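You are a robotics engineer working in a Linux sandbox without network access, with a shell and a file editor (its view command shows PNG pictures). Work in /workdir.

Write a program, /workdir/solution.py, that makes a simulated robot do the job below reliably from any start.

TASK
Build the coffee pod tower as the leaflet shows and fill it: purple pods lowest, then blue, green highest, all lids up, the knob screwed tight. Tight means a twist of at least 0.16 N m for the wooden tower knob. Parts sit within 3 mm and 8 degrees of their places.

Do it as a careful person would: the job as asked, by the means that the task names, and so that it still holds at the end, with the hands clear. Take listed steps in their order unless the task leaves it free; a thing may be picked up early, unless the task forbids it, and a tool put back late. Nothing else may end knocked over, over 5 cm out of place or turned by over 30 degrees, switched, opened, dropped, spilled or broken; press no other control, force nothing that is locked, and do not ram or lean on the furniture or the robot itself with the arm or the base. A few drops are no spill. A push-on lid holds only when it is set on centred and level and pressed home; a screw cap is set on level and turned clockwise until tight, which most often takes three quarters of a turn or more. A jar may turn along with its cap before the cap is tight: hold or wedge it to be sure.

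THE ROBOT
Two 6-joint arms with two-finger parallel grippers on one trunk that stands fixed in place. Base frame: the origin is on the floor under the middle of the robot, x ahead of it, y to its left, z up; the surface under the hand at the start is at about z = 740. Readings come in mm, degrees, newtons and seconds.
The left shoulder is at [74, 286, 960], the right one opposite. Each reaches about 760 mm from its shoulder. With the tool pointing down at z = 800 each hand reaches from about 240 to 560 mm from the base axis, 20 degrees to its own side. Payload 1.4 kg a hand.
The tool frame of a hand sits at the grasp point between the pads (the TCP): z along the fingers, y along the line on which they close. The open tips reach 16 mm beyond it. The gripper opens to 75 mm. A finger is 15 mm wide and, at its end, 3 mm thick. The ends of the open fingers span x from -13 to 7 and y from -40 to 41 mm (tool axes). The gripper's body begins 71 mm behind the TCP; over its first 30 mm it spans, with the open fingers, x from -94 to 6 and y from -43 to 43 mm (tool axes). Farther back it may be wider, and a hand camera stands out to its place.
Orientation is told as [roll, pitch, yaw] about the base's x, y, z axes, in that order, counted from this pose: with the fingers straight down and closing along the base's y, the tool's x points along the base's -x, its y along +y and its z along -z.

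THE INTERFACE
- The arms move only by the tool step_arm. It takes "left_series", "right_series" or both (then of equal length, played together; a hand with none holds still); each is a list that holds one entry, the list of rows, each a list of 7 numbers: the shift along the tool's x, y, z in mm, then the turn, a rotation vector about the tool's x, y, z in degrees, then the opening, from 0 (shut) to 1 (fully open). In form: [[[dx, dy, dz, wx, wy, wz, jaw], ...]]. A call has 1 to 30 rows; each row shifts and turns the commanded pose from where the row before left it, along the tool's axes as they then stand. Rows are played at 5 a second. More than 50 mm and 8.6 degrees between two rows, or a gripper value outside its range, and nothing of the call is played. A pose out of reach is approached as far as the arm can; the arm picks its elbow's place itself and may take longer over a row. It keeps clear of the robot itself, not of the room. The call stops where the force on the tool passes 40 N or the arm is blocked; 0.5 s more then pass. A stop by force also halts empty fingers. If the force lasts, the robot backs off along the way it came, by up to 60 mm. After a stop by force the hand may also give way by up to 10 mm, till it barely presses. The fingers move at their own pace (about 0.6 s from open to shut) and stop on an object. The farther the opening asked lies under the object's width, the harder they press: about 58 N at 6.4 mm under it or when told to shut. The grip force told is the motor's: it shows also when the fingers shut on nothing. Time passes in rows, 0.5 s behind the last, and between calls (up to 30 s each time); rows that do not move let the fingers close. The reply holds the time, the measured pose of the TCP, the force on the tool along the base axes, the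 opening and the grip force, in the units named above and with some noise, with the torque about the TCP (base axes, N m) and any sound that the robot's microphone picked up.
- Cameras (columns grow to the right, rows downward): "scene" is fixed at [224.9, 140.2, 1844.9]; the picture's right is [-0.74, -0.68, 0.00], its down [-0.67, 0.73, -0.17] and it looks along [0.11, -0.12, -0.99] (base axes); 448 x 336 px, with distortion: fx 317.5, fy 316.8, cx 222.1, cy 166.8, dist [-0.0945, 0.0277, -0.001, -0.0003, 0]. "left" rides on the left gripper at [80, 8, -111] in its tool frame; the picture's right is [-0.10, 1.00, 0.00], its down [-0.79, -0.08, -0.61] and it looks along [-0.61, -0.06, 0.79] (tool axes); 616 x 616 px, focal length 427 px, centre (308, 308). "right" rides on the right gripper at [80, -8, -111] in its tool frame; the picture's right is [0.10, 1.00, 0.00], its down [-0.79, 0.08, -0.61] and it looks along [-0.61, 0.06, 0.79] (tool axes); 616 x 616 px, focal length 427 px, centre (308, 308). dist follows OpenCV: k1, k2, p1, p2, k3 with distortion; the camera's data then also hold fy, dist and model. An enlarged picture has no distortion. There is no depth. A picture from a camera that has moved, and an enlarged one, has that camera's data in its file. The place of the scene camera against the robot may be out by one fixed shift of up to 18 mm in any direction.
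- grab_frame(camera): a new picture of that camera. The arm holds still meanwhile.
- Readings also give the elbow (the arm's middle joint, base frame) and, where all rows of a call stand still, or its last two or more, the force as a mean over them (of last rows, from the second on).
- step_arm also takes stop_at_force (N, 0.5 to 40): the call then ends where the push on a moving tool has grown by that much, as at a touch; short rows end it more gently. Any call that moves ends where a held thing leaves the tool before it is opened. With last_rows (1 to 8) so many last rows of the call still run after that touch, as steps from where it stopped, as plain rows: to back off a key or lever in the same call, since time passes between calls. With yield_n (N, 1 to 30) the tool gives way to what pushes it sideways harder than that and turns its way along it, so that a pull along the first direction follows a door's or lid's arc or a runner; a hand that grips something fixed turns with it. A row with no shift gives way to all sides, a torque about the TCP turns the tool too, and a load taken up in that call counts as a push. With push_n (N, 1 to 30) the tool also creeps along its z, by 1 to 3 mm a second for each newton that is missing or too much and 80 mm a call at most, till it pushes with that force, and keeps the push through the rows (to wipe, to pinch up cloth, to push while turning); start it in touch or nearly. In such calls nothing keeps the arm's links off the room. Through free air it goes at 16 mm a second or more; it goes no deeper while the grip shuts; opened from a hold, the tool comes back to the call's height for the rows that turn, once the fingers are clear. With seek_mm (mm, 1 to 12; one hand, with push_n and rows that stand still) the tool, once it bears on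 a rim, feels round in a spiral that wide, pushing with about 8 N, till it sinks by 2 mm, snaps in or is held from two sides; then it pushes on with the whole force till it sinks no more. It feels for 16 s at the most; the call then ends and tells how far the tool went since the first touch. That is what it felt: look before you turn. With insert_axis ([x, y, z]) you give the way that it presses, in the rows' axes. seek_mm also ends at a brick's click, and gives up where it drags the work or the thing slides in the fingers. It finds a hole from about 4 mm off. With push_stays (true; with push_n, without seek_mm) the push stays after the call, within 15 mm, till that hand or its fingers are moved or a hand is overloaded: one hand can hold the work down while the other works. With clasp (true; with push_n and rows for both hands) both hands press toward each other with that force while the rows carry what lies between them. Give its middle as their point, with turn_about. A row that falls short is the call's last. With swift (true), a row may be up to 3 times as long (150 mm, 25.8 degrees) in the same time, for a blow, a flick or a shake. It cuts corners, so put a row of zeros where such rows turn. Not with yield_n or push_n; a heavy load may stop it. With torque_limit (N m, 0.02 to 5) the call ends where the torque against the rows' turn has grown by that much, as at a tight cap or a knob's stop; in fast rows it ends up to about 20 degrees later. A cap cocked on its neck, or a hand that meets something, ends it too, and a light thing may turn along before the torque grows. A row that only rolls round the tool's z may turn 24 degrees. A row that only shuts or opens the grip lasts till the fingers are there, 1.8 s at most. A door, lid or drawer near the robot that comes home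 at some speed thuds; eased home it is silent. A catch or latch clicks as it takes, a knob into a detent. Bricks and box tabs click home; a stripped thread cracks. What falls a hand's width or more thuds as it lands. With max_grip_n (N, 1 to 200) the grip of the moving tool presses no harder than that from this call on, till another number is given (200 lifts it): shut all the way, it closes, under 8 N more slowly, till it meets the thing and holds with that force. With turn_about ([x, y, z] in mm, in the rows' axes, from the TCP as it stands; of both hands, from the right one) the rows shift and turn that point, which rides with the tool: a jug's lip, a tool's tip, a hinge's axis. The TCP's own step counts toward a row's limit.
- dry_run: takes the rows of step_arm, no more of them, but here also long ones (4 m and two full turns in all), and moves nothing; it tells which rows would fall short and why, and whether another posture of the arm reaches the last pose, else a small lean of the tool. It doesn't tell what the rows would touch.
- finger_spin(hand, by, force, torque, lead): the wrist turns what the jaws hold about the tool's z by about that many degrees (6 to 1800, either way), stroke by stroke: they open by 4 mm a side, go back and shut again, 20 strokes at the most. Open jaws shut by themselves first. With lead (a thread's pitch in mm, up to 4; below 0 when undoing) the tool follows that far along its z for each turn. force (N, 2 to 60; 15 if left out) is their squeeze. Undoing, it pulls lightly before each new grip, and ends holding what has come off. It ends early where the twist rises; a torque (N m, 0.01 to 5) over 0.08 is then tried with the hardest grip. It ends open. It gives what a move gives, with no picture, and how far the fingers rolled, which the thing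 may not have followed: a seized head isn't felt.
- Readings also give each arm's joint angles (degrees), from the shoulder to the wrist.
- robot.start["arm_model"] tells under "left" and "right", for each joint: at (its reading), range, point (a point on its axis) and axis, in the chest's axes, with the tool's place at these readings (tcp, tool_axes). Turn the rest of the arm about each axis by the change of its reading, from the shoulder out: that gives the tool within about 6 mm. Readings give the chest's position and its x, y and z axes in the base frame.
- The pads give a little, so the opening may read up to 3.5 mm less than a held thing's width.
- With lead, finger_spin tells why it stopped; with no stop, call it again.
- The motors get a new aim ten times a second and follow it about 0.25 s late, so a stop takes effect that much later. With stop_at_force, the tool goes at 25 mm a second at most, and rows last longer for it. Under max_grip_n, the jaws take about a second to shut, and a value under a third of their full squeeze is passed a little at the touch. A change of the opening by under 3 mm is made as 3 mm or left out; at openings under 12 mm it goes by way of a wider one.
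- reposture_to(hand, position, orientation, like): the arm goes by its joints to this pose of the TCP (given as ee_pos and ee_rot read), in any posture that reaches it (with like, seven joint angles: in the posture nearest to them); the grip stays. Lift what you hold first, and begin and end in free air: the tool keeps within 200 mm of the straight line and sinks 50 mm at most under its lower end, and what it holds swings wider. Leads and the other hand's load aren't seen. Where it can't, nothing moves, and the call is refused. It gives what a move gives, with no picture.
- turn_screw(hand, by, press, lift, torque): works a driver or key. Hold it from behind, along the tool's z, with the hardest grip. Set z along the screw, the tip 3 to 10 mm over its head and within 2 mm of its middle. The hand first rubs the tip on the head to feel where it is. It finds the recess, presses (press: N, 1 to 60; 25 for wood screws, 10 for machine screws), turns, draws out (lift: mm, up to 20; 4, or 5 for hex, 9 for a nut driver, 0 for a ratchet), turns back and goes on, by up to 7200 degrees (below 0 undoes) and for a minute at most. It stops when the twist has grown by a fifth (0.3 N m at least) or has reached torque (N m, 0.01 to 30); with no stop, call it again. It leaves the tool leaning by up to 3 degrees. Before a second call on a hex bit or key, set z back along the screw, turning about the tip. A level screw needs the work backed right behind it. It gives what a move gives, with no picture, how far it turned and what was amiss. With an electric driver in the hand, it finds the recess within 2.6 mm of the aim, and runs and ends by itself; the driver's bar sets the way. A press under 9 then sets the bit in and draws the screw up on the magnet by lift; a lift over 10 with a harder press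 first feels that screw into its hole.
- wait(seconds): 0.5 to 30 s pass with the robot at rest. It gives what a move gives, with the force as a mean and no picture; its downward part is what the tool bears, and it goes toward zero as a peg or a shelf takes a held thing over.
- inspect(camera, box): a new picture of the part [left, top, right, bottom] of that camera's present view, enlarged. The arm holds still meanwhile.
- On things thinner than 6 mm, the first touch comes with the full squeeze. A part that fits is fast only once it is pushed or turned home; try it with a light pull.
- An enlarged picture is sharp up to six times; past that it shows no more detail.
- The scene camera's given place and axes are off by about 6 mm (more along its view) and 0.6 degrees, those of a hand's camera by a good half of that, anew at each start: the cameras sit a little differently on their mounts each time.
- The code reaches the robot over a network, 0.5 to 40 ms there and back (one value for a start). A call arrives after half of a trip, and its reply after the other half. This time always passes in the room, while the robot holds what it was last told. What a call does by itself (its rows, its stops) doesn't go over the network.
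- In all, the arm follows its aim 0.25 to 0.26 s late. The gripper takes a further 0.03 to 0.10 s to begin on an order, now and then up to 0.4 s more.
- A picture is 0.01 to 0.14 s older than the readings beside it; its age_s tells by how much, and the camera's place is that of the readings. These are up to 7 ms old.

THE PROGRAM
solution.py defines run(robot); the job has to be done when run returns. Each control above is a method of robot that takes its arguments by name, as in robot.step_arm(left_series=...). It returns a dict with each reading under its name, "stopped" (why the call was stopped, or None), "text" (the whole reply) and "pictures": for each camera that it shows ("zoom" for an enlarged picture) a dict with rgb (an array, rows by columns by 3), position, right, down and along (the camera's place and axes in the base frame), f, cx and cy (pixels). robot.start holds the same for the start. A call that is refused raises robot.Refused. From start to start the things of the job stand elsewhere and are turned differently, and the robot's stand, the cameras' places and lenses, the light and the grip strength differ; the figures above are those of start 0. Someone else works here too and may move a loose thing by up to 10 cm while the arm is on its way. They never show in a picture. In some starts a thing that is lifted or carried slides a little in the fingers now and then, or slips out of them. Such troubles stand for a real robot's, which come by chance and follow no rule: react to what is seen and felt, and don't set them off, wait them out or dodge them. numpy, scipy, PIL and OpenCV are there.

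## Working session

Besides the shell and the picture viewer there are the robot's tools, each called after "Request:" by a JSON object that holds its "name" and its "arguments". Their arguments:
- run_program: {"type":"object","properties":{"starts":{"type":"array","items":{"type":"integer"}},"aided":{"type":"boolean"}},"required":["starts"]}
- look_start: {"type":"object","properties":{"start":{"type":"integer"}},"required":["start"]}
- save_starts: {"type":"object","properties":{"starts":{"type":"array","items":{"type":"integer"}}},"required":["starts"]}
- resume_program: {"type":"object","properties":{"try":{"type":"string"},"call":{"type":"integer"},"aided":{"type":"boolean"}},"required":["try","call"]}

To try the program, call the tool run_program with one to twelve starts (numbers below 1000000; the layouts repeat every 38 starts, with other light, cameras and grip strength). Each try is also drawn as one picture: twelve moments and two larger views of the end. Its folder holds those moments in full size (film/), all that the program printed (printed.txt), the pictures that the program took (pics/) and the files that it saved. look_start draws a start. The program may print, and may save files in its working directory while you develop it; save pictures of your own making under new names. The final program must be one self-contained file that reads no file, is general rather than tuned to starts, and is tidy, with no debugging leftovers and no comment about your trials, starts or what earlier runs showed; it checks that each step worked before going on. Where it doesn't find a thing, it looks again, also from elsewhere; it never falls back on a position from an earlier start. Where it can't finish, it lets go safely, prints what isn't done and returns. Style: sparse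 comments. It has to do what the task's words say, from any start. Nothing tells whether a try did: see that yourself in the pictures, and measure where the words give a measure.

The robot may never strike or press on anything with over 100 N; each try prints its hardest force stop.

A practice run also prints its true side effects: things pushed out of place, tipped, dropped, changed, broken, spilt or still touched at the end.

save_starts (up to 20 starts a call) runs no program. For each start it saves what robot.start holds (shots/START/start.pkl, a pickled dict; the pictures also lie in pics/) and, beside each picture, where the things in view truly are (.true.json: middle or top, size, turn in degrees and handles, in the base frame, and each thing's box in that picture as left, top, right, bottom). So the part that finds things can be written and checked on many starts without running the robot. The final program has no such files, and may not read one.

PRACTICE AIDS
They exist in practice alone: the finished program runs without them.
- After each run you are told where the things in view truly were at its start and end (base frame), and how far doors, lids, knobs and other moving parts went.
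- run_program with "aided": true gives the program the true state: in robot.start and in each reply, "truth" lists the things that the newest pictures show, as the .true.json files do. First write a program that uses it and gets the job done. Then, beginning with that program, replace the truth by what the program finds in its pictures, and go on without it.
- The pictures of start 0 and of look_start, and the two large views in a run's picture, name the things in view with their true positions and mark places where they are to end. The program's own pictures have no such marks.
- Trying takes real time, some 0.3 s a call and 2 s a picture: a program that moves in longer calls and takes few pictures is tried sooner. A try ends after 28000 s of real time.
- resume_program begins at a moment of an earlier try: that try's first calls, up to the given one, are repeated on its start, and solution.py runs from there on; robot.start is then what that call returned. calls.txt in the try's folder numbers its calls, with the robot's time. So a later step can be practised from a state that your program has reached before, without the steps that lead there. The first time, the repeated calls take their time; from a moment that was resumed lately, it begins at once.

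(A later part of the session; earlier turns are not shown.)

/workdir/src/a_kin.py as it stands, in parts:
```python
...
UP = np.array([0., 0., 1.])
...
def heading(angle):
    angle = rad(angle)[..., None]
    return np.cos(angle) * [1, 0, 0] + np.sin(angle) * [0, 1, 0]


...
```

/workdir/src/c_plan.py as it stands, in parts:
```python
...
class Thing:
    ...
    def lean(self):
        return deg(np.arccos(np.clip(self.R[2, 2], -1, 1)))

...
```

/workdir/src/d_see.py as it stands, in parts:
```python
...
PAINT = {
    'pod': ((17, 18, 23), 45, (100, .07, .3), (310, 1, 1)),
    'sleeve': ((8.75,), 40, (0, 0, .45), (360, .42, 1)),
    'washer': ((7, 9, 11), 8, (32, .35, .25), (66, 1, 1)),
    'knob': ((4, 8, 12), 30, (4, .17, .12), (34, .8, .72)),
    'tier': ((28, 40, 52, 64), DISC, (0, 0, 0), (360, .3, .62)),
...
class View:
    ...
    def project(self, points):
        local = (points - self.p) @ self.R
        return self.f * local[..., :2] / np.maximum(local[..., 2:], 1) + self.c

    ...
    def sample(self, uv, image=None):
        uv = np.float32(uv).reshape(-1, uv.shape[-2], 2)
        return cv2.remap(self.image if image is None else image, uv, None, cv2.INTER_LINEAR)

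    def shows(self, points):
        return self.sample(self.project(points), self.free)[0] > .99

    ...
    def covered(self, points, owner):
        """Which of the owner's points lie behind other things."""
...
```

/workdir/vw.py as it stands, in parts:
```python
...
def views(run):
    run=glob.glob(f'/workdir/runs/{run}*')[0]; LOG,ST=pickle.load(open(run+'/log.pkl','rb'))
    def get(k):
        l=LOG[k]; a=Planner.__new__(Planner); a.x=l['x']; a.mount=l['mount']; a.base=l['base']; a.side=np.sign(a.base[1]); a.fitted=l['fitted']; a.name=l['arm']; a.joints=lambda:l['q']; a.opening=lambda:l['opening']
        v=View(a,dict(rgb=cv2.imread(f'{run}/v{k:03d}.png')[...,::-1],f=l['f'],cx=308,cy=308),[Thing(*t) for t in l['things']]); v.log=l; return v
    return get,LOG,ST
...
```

```bash
cd /workdir; sed -n 2076,2290p runs/028_start5/spy.txt | cut -c1-210
```

```text
## STATE 25 tower 20 call 1231 t 1427.0 cpu 187
## > add (knob)
## > search (knob)
## > take (plan(4.2 left <knob [335.2 420.3 743. ] lean 1.9 yaw 0.1> [ 23.8 299.6 768.1 -13.8 -20. ]))
1232 step_arm l rows 2 [0. 0. 0. 0. 0. 0.] jaw 0.72 {'max_grip_n': 200} t 1428.5 F [-1.0, 0.9, -0.5] T -0.02 open 53.9 0.1 p [ 363.4   33.  1027.2] 
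1233 step_arm l rows 17 [ 74.9 388.1 210.8  -3.2   1.1  -2.6] jaw 0.72  t 1432.5 F [0.0, 0.8, -0.7] T -0.01 open 53.9 0.0 p [333.5 420.2 819.6] 
1234 step_arm l rows 1 [0. 0. 0. 0. 0. 0.] jaw 0.72  t 1433.2 F [0.7, 0.6, 0.8] T 0.02 open 53.9 0.1 p [333.5 420.2 819.6] 
1235 grab_frame l rows 0  jaw 0.00 {'camera': 'left'}
## view 125 [ 23.8 299.6 818.1 -13.8 -20. ]
##    follow <knob [332.8 420.1 745. ] lean 0.2 yaw 0.1> moved [-2.3 -0.2  2. ] seen 1.00 share 0.82
1236 step_arm l rows 1 [ 1.  -0.1 -2.5  0.   0.   0. ] jaw 0.72  t 1434.0 F [1.6, 1.0, -1.8] T 0.03 open 53.9 0.0 p [332.7 419.9 820.4] 
## > sink ([332.4 420.  770.1], R)
1237 step_arm l rows 3 [ 6.9 -0.6 18.7  0.2 -0.1 -0.1] jaw 0.72  t 1435.1 F [0.6, 0.5, 0.5] T -0.01 open 53.9 0.1 p [330.3 420.1 802.7] 
1238 step_arm l rows 2 [ 3.4 -0.6 12.6  0.2 -0.  -0. ] jaw 0.72  t 1436.0 F [0.2, 0.3, 1.1] T -0.03 open 53.9 0.0 p [330.9 419.6 789.7] 
1239 step_arm l rows 1 [ 1.9 -0.1  7.6  0.  -0.2  0. ] jaw 0.72  t 1436.8 F [0.6, -1.2, 1.3] T 0.06 open 53.9 0.1 p [331.7 419.7 781.8] 
1240 step_arm l rows 1 [ 1.3 -0.   4.5 -0.  -0.   0. ] jaw 0.72  t 1437.5 F [1.4, 0.6, 2.3] T 0.04 open 53.9 0.1 p [333.  420.  776.6] 
1241 step_arm l rows 1 [ 1.2 -0.   2.4 -0.1  0.1  0. ] jaw 0.72  t 1438.2 F [0.6, -0.9, 0.6] T 0.01 open 53.9 0.1 p [333.4 420.6 773.9] 
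1242 step_arm l rows 1 [ 1.4 -0.3  2.1 -0.   0.1  0.1] jaw 0.72  t 1438.9 F [0.7, -0.6, 0.7] T -0.01 open 53.9 0.0 p [332.1 420.1 771.3] 
1243 step_arm l rows 1 [ 0.7 -0.1  2.4 -0.   0.   0.1] jaw 0.72  t 1439.6 F [-0.6, -0.7, 0.8] T 0.0 open 53.9 0.1 p [332.2 419.8 768.2] 
## < sink -1.90
1244 step_arm l rows 2 [0. 0. 0. 0. 0. 0.] jaw 0.00 {'max_grip_n': 30} t 1441.3 F [-0.5, 0.2, 0.2] T -0.01 open 33.9 25.3 p [331.8 419.2 768.2] 
1245 step_arm l rows 2 [0. 0. 0. 0. 0. 0.] jaw 0.00 {'max_grip_n': 30} t 1442.2 F [0.7, 0.0, 0.0] T 0.02 open 33.9 25.6 p [331.8 419.2 768.2] 
1246 step_arm l rows 4 [-17.9   1.7 -50.2   0.    0.1  -0. ] jaw 0.00  t 1443.6 F [0.5, -0.1, -2.7] T 0.0 open 33.9 25.9 p [330.3 418.  817.5] 
## > put (left, (<knob [380.8  44.4 950. ] lean 0.0 yaw 50.9>), True)
## > exact (left, [ 379.9   45.1 1007.1  -40.   -19.8], <knob [380.8  44.4 950. ] lean 0.0 yaw 50.9>, True)
1247 step_arm l rows 17 [-226.6 -352.  -131.7   18.    -2.5   46.4] jaw 0.00  t 1447.8 F [-1.4, 1.5, -1.3] T -0.01 open 33.9 32.0 p [ 377.9   43.8 1007.3] 
1248 step_arm l rows 1 [-0.3  1.2  0.2 -0.1 -0.1  0.1] jaw 0.00  t 1448.5 F [-0.1, -0.4, 0.1] T 0.0 open 33.9 31.4 p [ 378.4   44.1 1007.3] 
1249 step_arm l rows 1 [-0.2  0.9  0.1 -0.1 -0.   0.1] jaw 0.00  t 1449.2 F [-0.6, -0.5, -0.1] T -0.01 open 33.9 31.9 p [ 378.7   44.3 1007.1] 
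1250 step_arm l rows 1 [0. 0. 0. 0. 0. 0.] jaw 0.00  t 1450.0 F [-0.2, -0.1, -0.2] T 0.01 open 33.9 31.5 p [ 378.7   44.3 1007.1] 
1251 grab_frame l rows 0  jaw 0.00 {'camera': 'left'}
## view 126 [ -38.5  409.  1007.2   -1.5  -19.8]
## > gauge (view)
##    follow <knob [378.2  44.7 983.6] lean 0.1 yaw -49.9> moved [-1.4  1.1 -0.4] seen 0.67 share 0.00
##    follow <knob [378.4  44.4 983.3] lean 0.1 yaw -49.8> moved [-1.1  0.8  3.3] seen 0.67 share 0.00
##    follow <knob [378.   44.8 983.5] lean 0.4 yaw -49.8> moved [-0.  -0.2 -0.5] seen 0.66 share 0.00
##    follow <knob [378.7  44.3 983.3] lean 0.6 yaw -49.8> moved [-2.4  1.9 -0.9] seen 0.67 share 0.00
##    follow <knob [382.3  42.7 975.7] lean 0.6 yaw -49.8> moved [ 2.7 -0.9 -0.3] seen 0.74 share 0.00
##    follow <knob [373.7  48.1 986.2] lean 8.6 yaw -49.9> moved [-2.6  1.6  1.9] seen 0.62 share 0.47
##    follow <knob [377.6  45.2 986.6] lean 4.2 yaw -49.8> moved [-5.2  4.3  2. ] seen 0.62 share 0.00
##    follow <knob [378.   44.7 983.5] lean 0.5 yaw -49.8> moved [ 0.5 -0.7  3.4] seen 0.66 share 0.00
##    follow <knob [380.3  43.4 983.1] lean 7.4 yaw -49.9> moved [-1.3  1.5  2.8] seen 0.68 share 0.00
##    follow <knob [381.2  43.3 970.2] lean 0.9 yaw -49.8> moved [ 1.7 -0.4 -0.8] seen 0.82 share 0.17
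## < gauge <knob [12.9 -0.3 17.6] lean 151.6 yaw -168.9>
## < align [ 0.3  0.6 -0. ]
## < exact ([383.6  43.2 971.6], R)
## > lower (left, <knob [380.8  44.4 950. ] lean 0.0 yaw 50.9>, [383.6  43.2 971.6], R)
## > enter (left, [383.6  43.2 983.6], R, 4.50)
1252 step_arm l rows 2 [-3.4  1.1  2.7 -0.9 -8.5 -0.1] jaw 0.00  t 1451.6 F [-1.7, 2.1, -1.7] T 0.0 open 33.9 31.7 p [ 383.2   42.8 1003.3] 
## > sink ([383.6  43.2 987.6], R)
1253 step_arm l rows 1 [ 3.  -0.   5.4  0.  -0.4 -0.2] jaw 0.00  t 1452.3 F [0.6, 0.1, 1.1] T 0.0 open 33.9 31.4 p [383.4  43.2 997.3] 
1254 step_arm l rows 1 [ 1.9 -0.1  3.4  0.1 -0.2 -0.1] jaw 0.00  t 1453.0 F [0.5, -0.6, -0.1] T 0.01 open 33.9 32.1 p [383.8  43.2 994.9] 
1255 step_arm l rows 1 [ 1.5 -0.2  2.5  0.   0.   0.1] jaw 0.00  t 1453.8 F [0.7, 0.5, 0.1] T 0.03 open 33.9 31.9 p [384.4  44.2 991.2] 
1256 step_arm l rows 1 [ 1.2 -0.8  2.1  0.1 -0.   0.1] jaw 0.00  t 1454.5 F [0.2, -0.8, 0.1] T 0.02 open 33.9 31.3 p [383.9  44.1 988.5] 
1257 step_arm l rows 1 [ 1.1 -0.5  2.2 -0.  -0.1 -0. ] jaw 0.00  t 1455.2 F [0.8, -0.5, 0.2] T 0.01 open 33.9 31.6 p [384.2  43.8 987.8] 
## < sink 0.21
1258 step_arm l rows 1 [ 0.  -0.4 -0.1 -0.   0.  -0. ] jaw 0.00  t 1455.9 F [1.1, -0.5, -0.6] T 0.02 open 33.9 31.7 p [384.   43.9 987.4] 
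1259 step_arm l rows 1 [-0.1 -0.4 -0.  -0.   0.  -0. ] jaw 0.00  t 1456.6 F [0.2, -0.6, 0.4] T 0.01 open 33.9 31.2 p [383.5  42.6 987.3] 
1260 step_arm l rows 1 [ 0.2  0.3 -0.1 -0.   0.  -0.1] jaw 0.00  t 1457.3 F [2.1, -2.8, 3.0] T 0.06 open 33.9 31.9 p [384.5  43.7 986.7] 
1261 step_arm l rows 1 [ 0.1 -0.5 -0.1 -0.   0.1 -0. ] jaw 0.00  t 1458.1 F [2.8, -1.4, 1.6] T -0.04 open 33.9 31.9 p [383.6  42.7 986.8] 
1262 step_arm l rows 1 [ 0.2  0.2 -0.1 -0.   0.  -0.1] jaw 0.00  t 1458.8 F [1.3, -1.0, 2.0] T -0.05 open 33.9 31.6 p [384.   43.  986.6] 
## > sink ([383.6  43.2 978.6], R, 4, 4)
1263 step_arm l rows 1 [ 1.7 -0.2  2.6 -0.   0.  -0. ] jaw 0.00  t 1459.5 F [1.7, -0.5, 1.9] T -0.04 open 33.9 32.2 p [383.7  42.8 986.4] 
1264 step_arm l rows 1 [ 1.6 -0.1  2.7  0.   0.   0. ] jaw 0.00  t 1460.3 F [2.7, -3.0, 4.7] T 0.03 open 33.9 32.1 p [384.3  43.4 986.5] 
1265 step_arm l rows 1 [-2.5  0.3 -4.4 -0.   0.   0. ] jaw 0.00  t 1461.0 F [-2.4, 1.1, -2.5] T 0.01 open 33.9 31.4 p [383.2  43.1 986.8] 
## < sink 7.89
1266 step_arm l rows 1 [-3.5  0.4 -6.2 -0.  -0.   0. ] jaw 0.00  t 1461.7 F [-1.9, 1.9, -2.7] T 0.0 open 33.9 31.2 p [382.9  43.  992.5] 
1267 step_arm l rows 1 [ 1.2  0.  -2.9  0.   0.   0. ] jaw 0.00  t 1462.5 F [-0.6, 1.0, -2.3] T 0.0 open 33.9 31.4 p [381.6  44.1 992.5] 
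## > sink ([381.7  44.8 987.6], R)
1268 step_arm l rows 1 [ 1.4  0.2  2.   0.1 -0.   0.1] jaw 0.00  t 1463.2 F [0.3, -1.3, -0.4] T -0.03 open 33.9 31.7 p [382.   44.6 992.1] 
1269 step_arm l rows 1 [ 1.4 -0.1  2.1  0.1 -0.   0.2] jaw 0.00  t 1463.9 F [0.9, -0.1, -0.3] T 0.03 open 33.9 31.8 p [380.4  45.  986.9] 
## < sink -0.73
1270 step_arm l rows 1 [-0.5  0.4  0.3  0.  -0.1 -0. ] jaw 0.00  t 1464.6 F [-0.5, 0.4, -0.1] T -0.01 open 33.9 31.8 p [380.7  45.2 986.7] 
1271 step_arm l rows 1 [-0.5  0.2  0.2  0.1 -0.1  0. ] jaw 0.00  t 1465.3 F [0.6, 0.0, -1.4] T 0.01 open 33.9 32.1 p [380.6  45.2 986.8] 
1272 step_arm l rows 1 [-0.5  0.2  0.3  0.1 -0.1  0. ] jaw 0.00  t 1466.0 F [-1.6, 0.7, -1.2] T 0.01 open 33.9 31.3 p [381.1  45.8 986.8] 
1273 step_arm l rows 1 [-0.5 -0.2  0.2  0.1 -0.1 -0. ] jaw 0.00  t 1466.7 F [0.1, -0.4, -0.7] T 0.01 open 33.9 31.3 p [381.   45.2 987.2] 
1274 step_arm l rows 1 [-0.3  0.1  0.1 -0.1 -0.  -0.1] jaw 0.00  t 1467.5 F [-0.1, 0.7, -1.2] T 0.01 open 33.9 31.8 p [381.1  45.2 987.2] 
1275 step_arm l rows 1 [-0.3  0.1  0.1 -0.1 -0.  -0.1] jaw 0.00  t 1468.2 F [0.4, -0.6, -0.2] T -0.01 open 33.9 32.1 p [382.8  44.7 988.2] 
## > sink ([381.7  44.8 978.6], R, 4, 4)
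1276 step_arm l rows 1 [ 2.3 -0.5  3.  -0.1  0.2 -0. ] jaw 0.00  t 1468.9 F [-2.0, 1.0, -1.6] T 0.0 open 33.9 32.0 p [382.5  44.  986.2] 
1277 step_arm l rows 1 [ 2.  -0.1  2.3 -0.   0.2  0. ] jaw 0.00  t 1469.6 F [0.1, -0.3, 2.7] T -0.05 open 33.9 31.7 p [382.5  44.  986.2] 
1278 step_arm l rows 1 [ 1.6 -0.2  2.6 -0.   0.1  0. ] jaw 0.00  t 1470.3 F [0.1, 0.4, 5.0] T -0.07 open 33.9 32.0 p [382.5  44.  986.1] 
1279 step_arm l rows 1 [-3.   0.3 -5.3 -0.   0.   0. ] jaw 0.00  t 1471.0 F [-1.6, 2.1, -1.1] T -0.05 open 33.9 31.6 p [381.8  44.6 986.9] 
## < sink 7.51
1280 step_arm l rows 1 [-3.3  0.3 -5.8 -0.  -0.   0. ] jaw 0.00  t 1471.7 F [-0.4, 1.2, -1.2] T -0.02 open 33.9 32.4 p [382.2  44.4 994.3] 
1281 step_arm l rows 1 [-5.4  0.3  0.7 -0.  -0.  -0. ] jaw 0.00  t 1472.5 F [-0.3, 1.1, -1.0] T -0.01 open 33.9 32.0 p [386.1  40.5 993.9] 
## > sink ([385.6  41.6 987.6], R)
1282 step_arm l rows 1 [ 1.7  0.1  1.8 -0.   0.3  0. ] jaw 0.00  t 1473.2 F [-0.8, 0.3, -0.8] T -0.01 open 33.9 32.0 p [386.1  41.1 992.6] 
1283 step_arm l rows 1 [ 1.6 -0.1  2.  -0.1  0.1 -0. ] jaw 0.00  t 1473.9 F [1.0, -0.1, 0.6] T 0.0 open 33.9 31.6 p [385.7  41.  992.2] 
1284 step_arm l rows 1 [ 1.3 -0.1  2.1 -0.   0.  -0. ] jaw 0.00  t 1474.6 F [0.3, 0.0, 1.8] T -0.04 open 33.9 31.8 p [384.8  41.  989. ] 
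1285 step_arm l rows 1 [ 1.2  0.4  2.2 -0.1 -0.1 -0. ] jaw 0.00  t 1475.3 F [-2.4, 1.8, 0.5] T 0.04 open 33.9 31.4 p [385.9  42.7 986.3] 
## < sink -1.32
1286 step_arm l rows 1 [-0.3 -0.6  0.  -0.1 -0.1  0.1] jaw 0.00  t 1476.0 F [-0.5, -0.3, 0.0] T 0.01 open 33.9 31.7 p [385.4  42.3 986.5] 
1287 step_arm l rows 1 [-0.3 -0.2  0.1 -0.1 -0.1  0. ] jaw 0.00  t 1477.0 F [-0.5, 1.4, 0.5] T -0.01 open 33.9 32.2 p [384.7  41.2 986.2] 
1288 step_arm l rows 1 [-0.1  0.5  0.1  0.  -0.1 -0.1] jaw 0.00  t 1477.7 F [2.1, -0.1, 3.5] T -0.06 open 33.9 32.0 p [384.8  41.1 986.1] 
1289 step_arm l rows 1 [-0.1  0.5  0.   0.1 -0.   0. ] jaw 0.00  t 1478.4 F [0.8, -0.9, 1.8] T -0.05 open 33.9 32.3 p [385.1  41.8 986.5] 
## > sink ([385.6  41.6 978.6], R, 4, 4)
1290 step_arm l rows 1 [ 1.3 -0.1  2.8  0.  -0.   0.1] jaw 0.00  t 1479.1 F [0.9, -0.9, 4.5] T -0.04 open 33.9 32.1 p [385.4  41.9 986.4] 
1291 step_arm l rows 1 [ 1.5 -0.2  2.7  0.   0.   0. ] jaw 0.00  t 1480.0 F [1.8, -1.5, 6.5] T 0.06 open 33.9 31.7 p [385.9  42.1 986.2] 
1292 step_arm l rows 1 [-2.4  0.3 -4.2 -0.   0.   0. ] jaw 0.00  t 1480.8 F [-3.0, 1.9, -0.4] T 0.02 open 33.9 32.1 p [386.   42.1 986.3] 
## < sink 7.54
1293 step_arm l rows 1 [-4.6  0.5 -8.1 -0.  -0.   0. ] jaw 0.00  t 1481.5 F [-1.4, 1.2, -1.9] T 0.02 open 33.9 32.4 p [386.6  41.6 994.3] 
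1294 step_arm l rows 1 [ 1.3  2.2 -2.9 -0.   0.   0. ] jaw 0.00  t 1482.2 F [-0.9, -1.1, 0.2] T 0.0 open 33.9 31.8 p [385.7  43.6 994.3] 
## > sink ([385.   44.9 987.6], R)
1295 step_arm l rows 1 [1.9 0.1 1.9 0.  0.2 0.1] jaw 0.00  t 1482.9 F [0.0, -0.6, 0.9] T 0.01 open 33.9 31.7 p [385.6  44.1 992.2] 
1296 step_arm l rows 1 [ 1.6 -0.   1.9  0.1  0.1  0.1] jaw 0.00  t 1483.6 F [2.2, -0.4, 0.1] T 0.03 open 33.9 31.9 p [385.3  46.  989.9] 
1297 step_arm l rows 1 [ 1.  -0.7  2.3  0.  -0.1 -0.1] jaw 0.00  t 1484.3 F [-0.4, 0.5, 0.5] T 0.02 open 33.9 31.8 p [384.9  45.4 987.9] 
## < sink 0.32
## > sink ([385.   44.9 978.6], R, 4, 4)
1298 step_arm l rows 1 [ 1.6 -0.3  3.3  0.  -0.1 -0.1] jaw 0.00  t 1485.0 F [-0.3, -0.7, 2.5] T 0.01 open 33.9 31.6 p [385.5  45.6 986.2] 
1299 step_arm l rows 1 [ 1.4 -0.6  2.6  0.  -0.  -0.1] jaw 0.00  t 1485.7 F [-0.1, -0.9, 5.3] T -0.02 open 33.9 31.6 p [385.5  45.1 985.9] 
1300 step_arm l rows 1 [ 1.5 -0.2  2.5  0.  -0.  -0. ] jaw 0.00  t 1486.5 F [0.2, -0.9, 4.6] T -0.02 open 33.9 31.8 p [385.4  44.9 985.8] 
1301 step_arm l rows 1 [-2.9  0.3 -5.1 -0.   0.   0. ] jaw 0.00  t 1487.2 F [-3.4, 2.5, -3.3] T -0.01 open 33.9 31.9 p [384.9  44.5 986.3] 
## < sink 7.19
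1302 step_arm l rows 1 [-4.6  0.5 -8.2 -0.  -0.   0. ] jaw 0.00  t 1487.9 F [0.6, -2.0, 0.8] T 0.04 open 33.9 31.9 p [386.   45.5 996.2] 
1303 step_arm l rows 1 [-1.3 -4.3 -1.8  0.  -0.  -0. ] jaw 0.00  t 1488.8 F [-2.0, 3.6, -2.5] T -0.04 open 33.9 31.9 p [383.8  41.7 996.6] 
## > sink ([382.2  41.5 987.6], R)
1304 step_arm l rows 1 [ 2.2 -0.8  2.8  0.   0.1 -0. ] jaw 0.00  t 1489.6 F [-3.3, 2.6, -2.4] T 0.04 open 33.9 31.5 p [382.8  42.3 992.6] 
1305 step_arm l rows 1 [ 1.1 -0.6  2.1 -0.  -0.   0.1] jaw 0.00  t 1490.3 F [1.4, -1.0, 1.5] T -0.05 open 33.9 31.7 p [381.8  41.2 991.7] 
1306 step_arm l rows 1 [ 1.2  0.1  2.2 -0.  -0.   0. ] jaw 0.00  t 1491.1 F [0.1, -0.2, 1.3] T 0.03 open 33.9 32.3 p [382.1  41.8 989.6] 
1307 step_arm l rows 1 [ 1.1 -0.2  2.2 -0.1 -0.   0.1] jaw 0.00  t 1491.8 F [0.8, -0.6, 1.6] T 0.01 open 33.9 31.9 p [382.8  42.2 986.8] 
## < sink -0.80
1308 step_arm l rows 1 [-0.  -0.5 -0.1 -0.  -0.   0.1] jaw 0.00  t 1492.5 F [0.3, 1.0, 1.5] T -0.01 open 33.9 31.6 p [381.5  41.2 986.3] 
1309 step_arm l rows 1 [-0.1  0.4  0.1 -0.  -0.1 -0.2] jaw 0.00  t 1493.2 F [-2.5, 2.3, -0.8] T 0.01 open 33.9 32.2 p [382.   41.9 986.2] 
## > sink ([382.2  41.5 978.6], R, 4, 4)
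1310 step_arm l rows 1 [ 1.3 -0.2  2.7 -0.   0.1 -0. ] jaw 0.00  t 1493.9 F [0.8, 0.1, 4.1] T 0.0 open 33.9 31.7 p [381.8  41.4 986.1] 
1311 step_arm l rows 1 [ 1.4 -0.1  2.6 -0.   0.  -0. ] jaw 0.00  t 1494.7 F [0.6, 0.1, 6.6] T 0.03 open 33.9 32.1 p [382.1  41.3 985.8] 
1312 step_arm l rows 1 [-2.2  0.2 -3.9 -0.   0.   0. ] jaw 0.00  t 1495.4 F [0.4, 0.0, 0.6] T -0.06 open 33.9 31.9 p [381.6  40.9 986.2] 
## < sink 7.16
1313 step_arm l rows 1 [-5.1  0.6 -9.1 -0.   0.   0. ] jaw 0.00  t 1496.1 F [-1.8, 1.3, -1.2] T 0.01 open 33.9 31.8 p [381.8  40.9 993.5] 
1314 step_arm l rows 1 [ 3.1  2.2 -3.8 -0.   0.   0. ] jaw 0.00  t 1496.8 F [3.6, -3.0, 1.0] T 0.0 open 33.9 31.5 p [381.2  43.1 993.5] 
## > sink ([380.2  46.1 987.6], R)
1315 step_arm l rows 1 [ 2.4  0.7  1.5  0.   0.1 -0. ] jaw 0.00  t 1497.5 F [-0.1, 0.7, -1.2] T -0.01 open 33.9 32.5 p [379.5  45.1 990. ] 
1316 step_arm l rows 1 [ 1.3  0.5  2.1 -0.  -0.2 -0. ] jaw 0.00  t 1498.3 F [1.0, -0.8, 0.0] T 0.01 open 33.9 31.7 p [379.7  45.  988.8] 
1317 step_arm l rows 1 [ 1.4  0.4  2.1 -0.  -0.2 -0. ] jaw 0.00  t 1499.0 F [1.0, -1.2, 1.7] T 0.01 open 33.9 32.4 p [379.6  46.5 986.6] 
## < sink -1.00
1318 step_arm l rows 1 [-0.3  0.   0.2  0.1  0.  -0. ] jaw 0.00  t 1499.7 F [1.3, -1.2, 0.2] T 0.0 open 33.9 31.7 p [379.8  47.  986.8] 
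1319 step_arm l rows 1 [-0.4 -0.2  0.2  0.1  0.   0. ] jaw 0.00  t 1500.4 F [0.7, -1.1, 1.0] T 0.03 open 33.9 31.7 p [379.8  47.  986.8] 
1320 step_arm l rows 1 [-0.4 -0.2  0.2  0.1  0.   0. ] jaw 0.00  t 1501.1 F [-3.8, 2.8, -3.2] T 0.07 open 33.9 31.7 p [380.   47.1 986.5] 
1321 step_arm l rows 1 [-0.4 -0.4  0.2  0.  -0.   0. ] jaw 0.00  t 1501.8 F [-0.1, 0.4, -0.9] T 0.02 open 33.9 32.0 p [379.6  46.6 986.8] 
1322 step_arm l rows 1 [-0.4 -0.   0.2  0.   0.  -0. ] jaw 0.00  t 1502.5 F [-0.7, -0.2, 0.1] T 0.02 open 33.9 32.1 p [379.9  46.7 986.9] 
1323 step_arm l rows 1 [-0.3 -0.2  0.1  0.1  0.   0. ] jaw 0.00  t 1503.3 F [0.0, 0.8, -0.4] T 0.01 open 33.9 32.1 p [379.9  46.7 986.9] 
## > sink ([380.2  46.1 978.6], R, 4, 4)
1324 step_arm l rows 1 [ 1.3 -0.3  3.   0.1  0.   0. ] jaw 0.00  t 1504.0 F [0.2, -0.9, 0.2] T 0.02 open 33.9 31.8 p [381.2  45.5 986.8] 
1325 step_arm l rows 1 [ 1.7 -0.2  2.8 -0.   0.  -0. ] jaw 0.00  t 1504.7 F [-1.3, 0.7, 2.1] T 0.01 open 33.9 31.6 p [381.5  44.9 985.8] 
1326 step_arm l rows 1 [-2.1  0.2 -3.7 -0.   0.   0. ] jaw 0.00  t 1505.4 F [-0.9, 0.7, -1.1] T 0.01 open 33.9 31.7 p [381.3  45.2 986.2] 
## < sink 7.15
1327 step_arm l rows 1 [-3.8  0.4 -6.8 -0.  -0.   0. ] jaw 0.00  t 1506.1 F [-1.4, 1.1, -0.6] T 0.01 open 33.9 32.1 p [381.5  44.7 994.1] 
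## ! enter Trouble('the knob did not go in')
## ! lower Trouble('the knob did not go in')
1328 step_arm l rows 1 [ -5.8   0.6 -10.5  -0.   -0.    0. ] jaw 0.00  t 1506.8 F [-0.6, 0.2, -1.9] T 0.02 open 33.9 32.0 p [ 381.6   45.4 1006.4] 
## ! put Trouble('the knob did not go in')
## ! add Trouble('the knob did not go in')
## STATE 26 tower 20 call 1328 t 1506.8 cpu 189
## > locate ()
## > put (left, (<knob [394. 404. 744.] lean 0.0 yaw -50.0>, <knob [406. 248. 744.] lean 0.0 yaw -50.0>, <knob [406. 356. 744.] lean 0.0 yaw -50.0>, <knob [370. 464. 744.] lean 0.0 yaw -50.0>, <knob [406. 320. 
## > exact (left, [408.9 356.9 796.6  10.  -28.3], <knob [406. 356. 744.] lean 0.0 yaw -50.0>, False)
1329 step_arm l rows 16 [182.3 297.3 154.8 -24.9   2.6 -43.6] jaw 0.00  t 1511.1 F [-3.2, -0.2, -0.2] T -0.09 open 33.9 32.3 p [407.1 353.4 798. ] 
1330 step_arm l rows 1 [-0.7  1.7  1.3 -0.1 -0.1 -0.2] jaw 0.00  t 1511.8 F [2.0, 0.0, -1.0] T -0.06 open 33.9 32.0 p [407.1 355.5 796.3] 
1331 step_arm l rows 1 [-1.1  0.6  0.4  0.  -0.2  0. ] jaw 0.00  t 1512.5 F [-0.8, 0.2, 2.0] T 0.01 open 33.9 32.0 p [407.6 355.9 795.5] 
1332 step_arm l rows 1 [-1.   0.5 -0.1  0.  -0.2  0. ] jaw 0.00  t 1513.3 F [-0.8, -0.5, 0.1] T 0.0 open 33.9 31.9 p [408.  356.7 796.3] 
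1333 step_arm l rows 1 [0. 0. 0. 0. 0. 0.] jaw 0.00  t 1514.0 F [-0.4, -1.1, 0.6] T -0.01 open 33.9 32.4 p [408.  356.7 796.3] 
1334 grab_frame l rows 0  jaw 0.00 {'camera': 'left'}
## view 127 [  9.3 353.7 796.7   0.7 -28.3]
## > gauge (view)
##    follow <knob [406.1 356.3 774.2] lean 3.6 yaw 0.2> moved [ 1.1  0.4 -0.5] seen 0.62 share 0.00
##    follow <knob [401.8 354.3 772.3] lean 2.0 yaw 0.2> moved [-3.2 -1.5  1.6] seen 0.68 share 0.29
##    follow <knob [402.1 354.7 775.9] lean 2.9 yaw 0.2> moved [-1.  -0.8  0.7] seen 0.63 share 0.41
##    follow <knob [410.4 356.9 772.8] lean 7.5 yaw 0.1> moved [ 3.6  0.7 -1.5] seen 0.66 share 0.00
##    follow <knob [405.  355.9 766.7] lean 0.4 yaw 0.2> moved [0. 0. 0.] seen 0.74 share 0.02
##    follow <knob [400.7 354.3 777.4] lean 10.9 yaw 0.0> moved [-0.5 -0.8  1.3] seen 0.60 share 0.23
##    follow <knob [411.  357.  772.7] lean 8.1 yaw 0.1> moved [ 2.   0.5 -1.5] seen 0.66 share 0.00
##    follow <knob [406.2 356.  769.7] lean 7.6 yaw 0.1> moved [ 3.6  0.5 -1.8] seen 0.67 share 0.29
##    follow <knob [406.6 354.5 773.7] lean 8.1 yaw 0.1> moved [-0.8 -1.8  3.4] seen 0.67 share 0.00
##    follow <knob [405.  356.2 760.6] lean 3.5 yaw 0.1> moved [ 0.   0.4 -1.1] seen 0.38 share 0.00
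## < exact ([409.  356.7 765.6], R)
1335 step_arm l rows 1 [-0.  -0.2 -0.  -0.3  0.   0.1] jaw 0.00  t 1515.0 F [-0.6, 0.0, -0.7] T 0.01 open 33.9 31.8 p [408.7 356.6 796.5] 
## > sink ([409.  356.7 765.1], R)
1336 step_arm l rows 2 [ 5.9 -0.6 11.  -0.1 -0.   0.1] jaw 0.00  t 1515.9 F [-1.8, 0.4, 1.3] T 0.02 open 33.9 32.2 p [411.2 357.9 785.5] 
1337 step_arm l rows 2 [ 4.9 -0.9  6.5  0.1  0.1 -0. ] jaw 0.00  t 1516.8 F [-0.1, -0.2, 0.9] T -0.01 open 33.9 32.2 p [409.1 357.3 777.3] 
1338 step_arm l rows 1 [ 2.4 -0.5  4.2  0.   0.1 -0. ] jaw 0.00  t 1517.5 F [-1.2, -0.3, 1.0] T -0.01 open 33.9 31.7 p [409.1 357.6 772.1] 
1339 step_arm l rows 1 [ 1.4 -0.6  2.4 -0.  -0.1  0. ] jaw 0.00  t 1518.3 F [0.1, -0.2, 0.6] T -0.01 open 33.9 31.9 p [409.5 357.5 769.8] 
1340 step_arm l rows 1 [ 1.5 -0.5  2.   0.  -0.  -0. ] jaw 0.00  t 1519.0 F [-1.5, -0.3, 2.3] T -0.04 open 33.9 31.7 p [409.9 356.9 767.9] 
1341 step_arm l rows 1 [ 1.6 -0.1  2.  -0.   0.  -0.1] jaw 0.00  t 1519.7 F [-0.2, 0.0, 2.3] T -0.01 open 33.9 31.4 p [411.2 357.5 767.8] 
1342 step_arm l rows 1 [ 1.4 -0.2  2.1  0.   0.   0. ] jaw 0.00  t 1520.4 F [-1.0, 0.2, 6.7] T 0.01 open 33.9 32.1 p [411.2 358.2 767.7] 
1343 step_arm l rows 1 [ 1.4 -0.2  2.1  0.   0.1  0. ] jaw 0.00  t 1521.1 F [-2.6, -0.5, 8.0] T 0.0 open 33.9 31.4 p [411.4 357.3 767.6] 
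1344 step_arm l rows 1 [ 1.4 -0.2  2.1  0.   0.1 -0. ] jaw 0.00  t 1521.8 F [-1.8, 0.5, 7.9] T -0.03 open 33.9 31.6 p [414.  357.9 766.4] 
1345 step_arm l rows 1 [ 1.6 -0.2  1.9  0.   0.1 -0. ] jaw 0.00  t 1522.6 F [-2.0, 0.4, 8.9] T -0.01 open 33.9 30.7 p [417.6 358.5 765.7] 
1346 step_arm l rows 1 [-3.9  0.4 -7.2  0.   0.   0. ] jaw 0.00  t 1523.3 F [1.7, -0.5, 0.1] T -0.02 open 33.6 31.1 p [417.6 358.5 766.1] 
## < sink 0.54
1347 step_arm l rows 2 [0. 0. 0. 0. 0. 0.] jaw 0.72  t 1524.4 F [0.4, 0.0, -0.2] T 0.02 open 53.5 0.1 p [412.6 357.6 764.3] 
1348 step_arm l rows 2 [-16.6   1.8 -30.7   0.    0.1   0. ] jaw 0.72  t 1525.3 F [-2.0, -0.7, -1.6] T -0.01 open 53.5 0.1 p [406.3 357.1 793.9] 
## < put <knob [406. 356. 744.] lean 0.0 yaw -50.0>
1349 step_arm l rows 18 [-127.7 -311.3 -194.5   18.6   16.5   45.6] jaw 0.72  t 1529.7 F [2.9, -1.2, 1.3] T -0.04 open 53.5 0.2 p [ 357.5   51.3 1013.2] 
1350 step_arm l rows 1 [0. 0. 0. 0. 0. 0.] jaw 0.72  t 1530.4 F [-1.8, 0.8, -1.0] T 0.03 open 53.5 0.1 p [ 357.7   51.5 1012.9] 
1351 grab_frame l rows 0  jaw 0.00 {'camera': 'left'}
## view 128 [ -39.7  386.3 1013.7    1.2  -10. ]
## STATE 27 tower 20 call 1351 t 1530.4 cpu 193
## > add (knob)
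## > search (knob)
## > take (plan(4.0 left <knob [406. 356. 744.] lean 0.0 yaw -50.0> [  9.2 350.2 769.1   0.8 -20. ]))
1352 step_arm l rows 2 [0. 0. 0. 0. 0. 0.] jaw 0.72 {'max_grip_n': 200} t 1533.7 F [-1.2, 0.8, -0.6] T 0.01 open 53.5 0.1 p [ 357.7   51.4 1012.9] 
1353 step_arm l rows 17 [122.5 306.8 178.7 -14.4  -8.3 -46.6] jaw 0.72  t 1537.7 F [-0.4, 0.3, 0.1] T 0.03 open 53.5 0.1 p [405.7 354.  820.8] 
1354 step_arm l rows 1 [-0.   1.1  0.1  0.1  0.1 -0.1] jaw 0.72  t 1538.5 F [-1.3, -1.0, 0.1] T 0.02 open 53.5 0.1 p [405.2 354.4 820.4] 
1355 step_arm l rows 1 [-0.3  0.8  0.1  0.1  0.1 -0.1] jaw 0.72  t 1539.2 F [-0.8, -0.7, 0.6] T 0.03 open 53.5 0.0 p [404.9 355.2 819.8] 
1356 step_arm l rows 1 [0. 0. 0. 0. 0. 0.] jaw 0.72  t 1539.9 F [-0.4, -1.1, 0.0] T 0.03 open 53.5 0.0 p [404.9 355.2 819.8] 
1357 grab_frame l rows 0  jaw 0.00 {'camera': 'left'}
## view 129 [  9.2 350.2 819.1   0.8 -20. ]
##    follow <knob [408.7 355.5 743.8] lean 6.9 yaw -50.2> moved [ 2.7 -0.5 -0.2] seen 1.00 share 0.28
## ! take Trouble('the knob is not where it was')
## ! add Trouble('the knob is not where it was')
## STATE 28 tower 20 call 1357 t 1539.9 cpu 193
## > add (knob)
## > search (knob)
1358 step_arm l rows 7 [ -1.6 -16.4 -84.1  -6.8  20.4 -42.7] jaw 0.72  t 1541.9 F [-1.7, 0.0, 0.0] T 0.02 open 53.5 0.0 p [400.7 332.8 901.2] 
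1359 step_arm l rows 1 [0. 0. 0. 0. 0. 0.] jaw 0.72  t 1542.6 F [-0.8, -0.3, 0.5] T 0.01 open 53.5 0.1 p [401.1 332.8 901.2] 
```

```bash
cd /workdir; export OMP_NUM_THREADS=1; python vw.py 028_start5 125 126 127 129; cat > t17.py <<'E'
from vw import *
get,LOG,ST=views('028_start5')
for k in (125,126,127,129):
    v=get(k)
    for f in v.log['fits']:
        t=Thing(*f[1])
        if t.kind!='knob': continue
        radii, height, low, high = PAINT[t.kind]
        points = t.p + np.concatenate([r * heading(np.arange(0, 360, 15)) + height * UP for r in radii]) @ t.R.T
        colours = v.sample(v.project(points))[0][v.shows(points) & ~v.covered(points, t)]
        print(k, t.p, round(t.lean(),1), len(colours), len(colours) and cv2.cvtColor(np.median(colours, 0)[None, None] / 255, cv2.COLOR_RGB2HSV)[0, 0], f[2:], )
E
python t17.py
```

```text
125 [332.85 420.13 745.03] 0.2 72 [20.56  0.39  0.42] (np.float64(1.0), np.float64(0.8194444444444444))
126 [378.16  44.75 983.57] 0.1 72 [13.88  0.06  0.4 ] (np.float64(0.6666666666666666), np.float64(0.0))
126 [378.42  44.43 983.34] 0.1 72 [13.94  0.06  0.4 ] (np.float64(0.6666666666666666), np.float64(0.0))
126 [377.99  44.75 983.54] 0.4 72 [13.33  0.06  0.4 ] (np.float64(0.6575342465753424), np.float64(0.0))
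126 [378.69  44.26 983.29] 0.6 72 [15.45  0.07  0.4 ] (np.float64(0.6666666666666666), np.float64(0.0))
126 [382.26  42.73 975.71] 0.6 72 [20.75  0.12  0.39] (np.float64(0.7397260273972602), np.float64(0.0))
126 [373.69  48.05 986.18] 8.6 71 [27.5   0.06  0.41] (np.float64(0.6164383561643836), np.float64(0.4666666666666667))
126 [377.61  45.23 986.59] 4.2 72 [22.    0.08  0.41] (np.float64(0.625), np.float64(0.0))
126 [377.99  44.69 983.46] 0.5 72 [14.27  0.06  0.4 ] (np.float64(0.6575342465753424), np.float64(0.0))
126 [380.26  43.45 983.08] 7.4 72 [19.65  0.09  0.4 ] (np.float64(0.6805555555555556), np.float64(0.0))
126 [381.23  43.26 970.19] 0.9 72 [21.15  0.43  0.39] (np.float64(0.8194444444444444), np.float64(0.1694915254237288))
127 [406.07 356.25 774.23] 3.6 72 [25.7   0.12  0.2 ] (np.float64(0.6164383561643836), np.float64(0.0))
127 [401.8  354.31 772.27] 2.0 69 [27.45  0.16  0.19] (np.float64(0.6805555555555556), np.float64(0.2857142857142857))
127 [402.13 354.69 775.88] 2.9 69 [29.5   0.11  0.21] (np.float64(0.6301369863013698), np.float64(0.41304347826086957))
127 [410.37 356.89 772.82] 7.5 72 [16.3   0.13  0.19] (np.float64(0.6575342465753424), np.float64(0.0))
127 [404.97 355.85 766.7 ] 0.4 72 [18.21  0.23  0.2 ] (np.float64(0.7397260273972602), np.float64(0.018518518518518517))
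127 [400.65 354.35 777.41] 10.9 69 [25.23  0.11  0.24] (np.float64(0.6027397260273972), np.float64(0.22727272727272727))
127 [410.96 357.02 772.68] 8.1 72 [17.28  0.13  0.19] (np.float64(0.6575342465753424), np.float64(0.0))
127 [406.16 355.96 769.66] 7.6 72 [25.79  0.14  0.19] (np.float64(0.6712328767123288), np.float64(0.2857142857142857))
127 [406.65 354.5  773.72] 8.1 68 [25.01  0.15  0.19] (np.float64(0.6666666666666666), np.float64(0.0))
127 [405.   356.24 760.57] 3.5 0 0 (np.float64(0.3835616438356164), np.float64(0.0))
129 [408.66 355.45 743.83] 6.9 72 [24.45  0.46  0.43] (np.float64(1.0), np.float64(0.28169014084507044))
```

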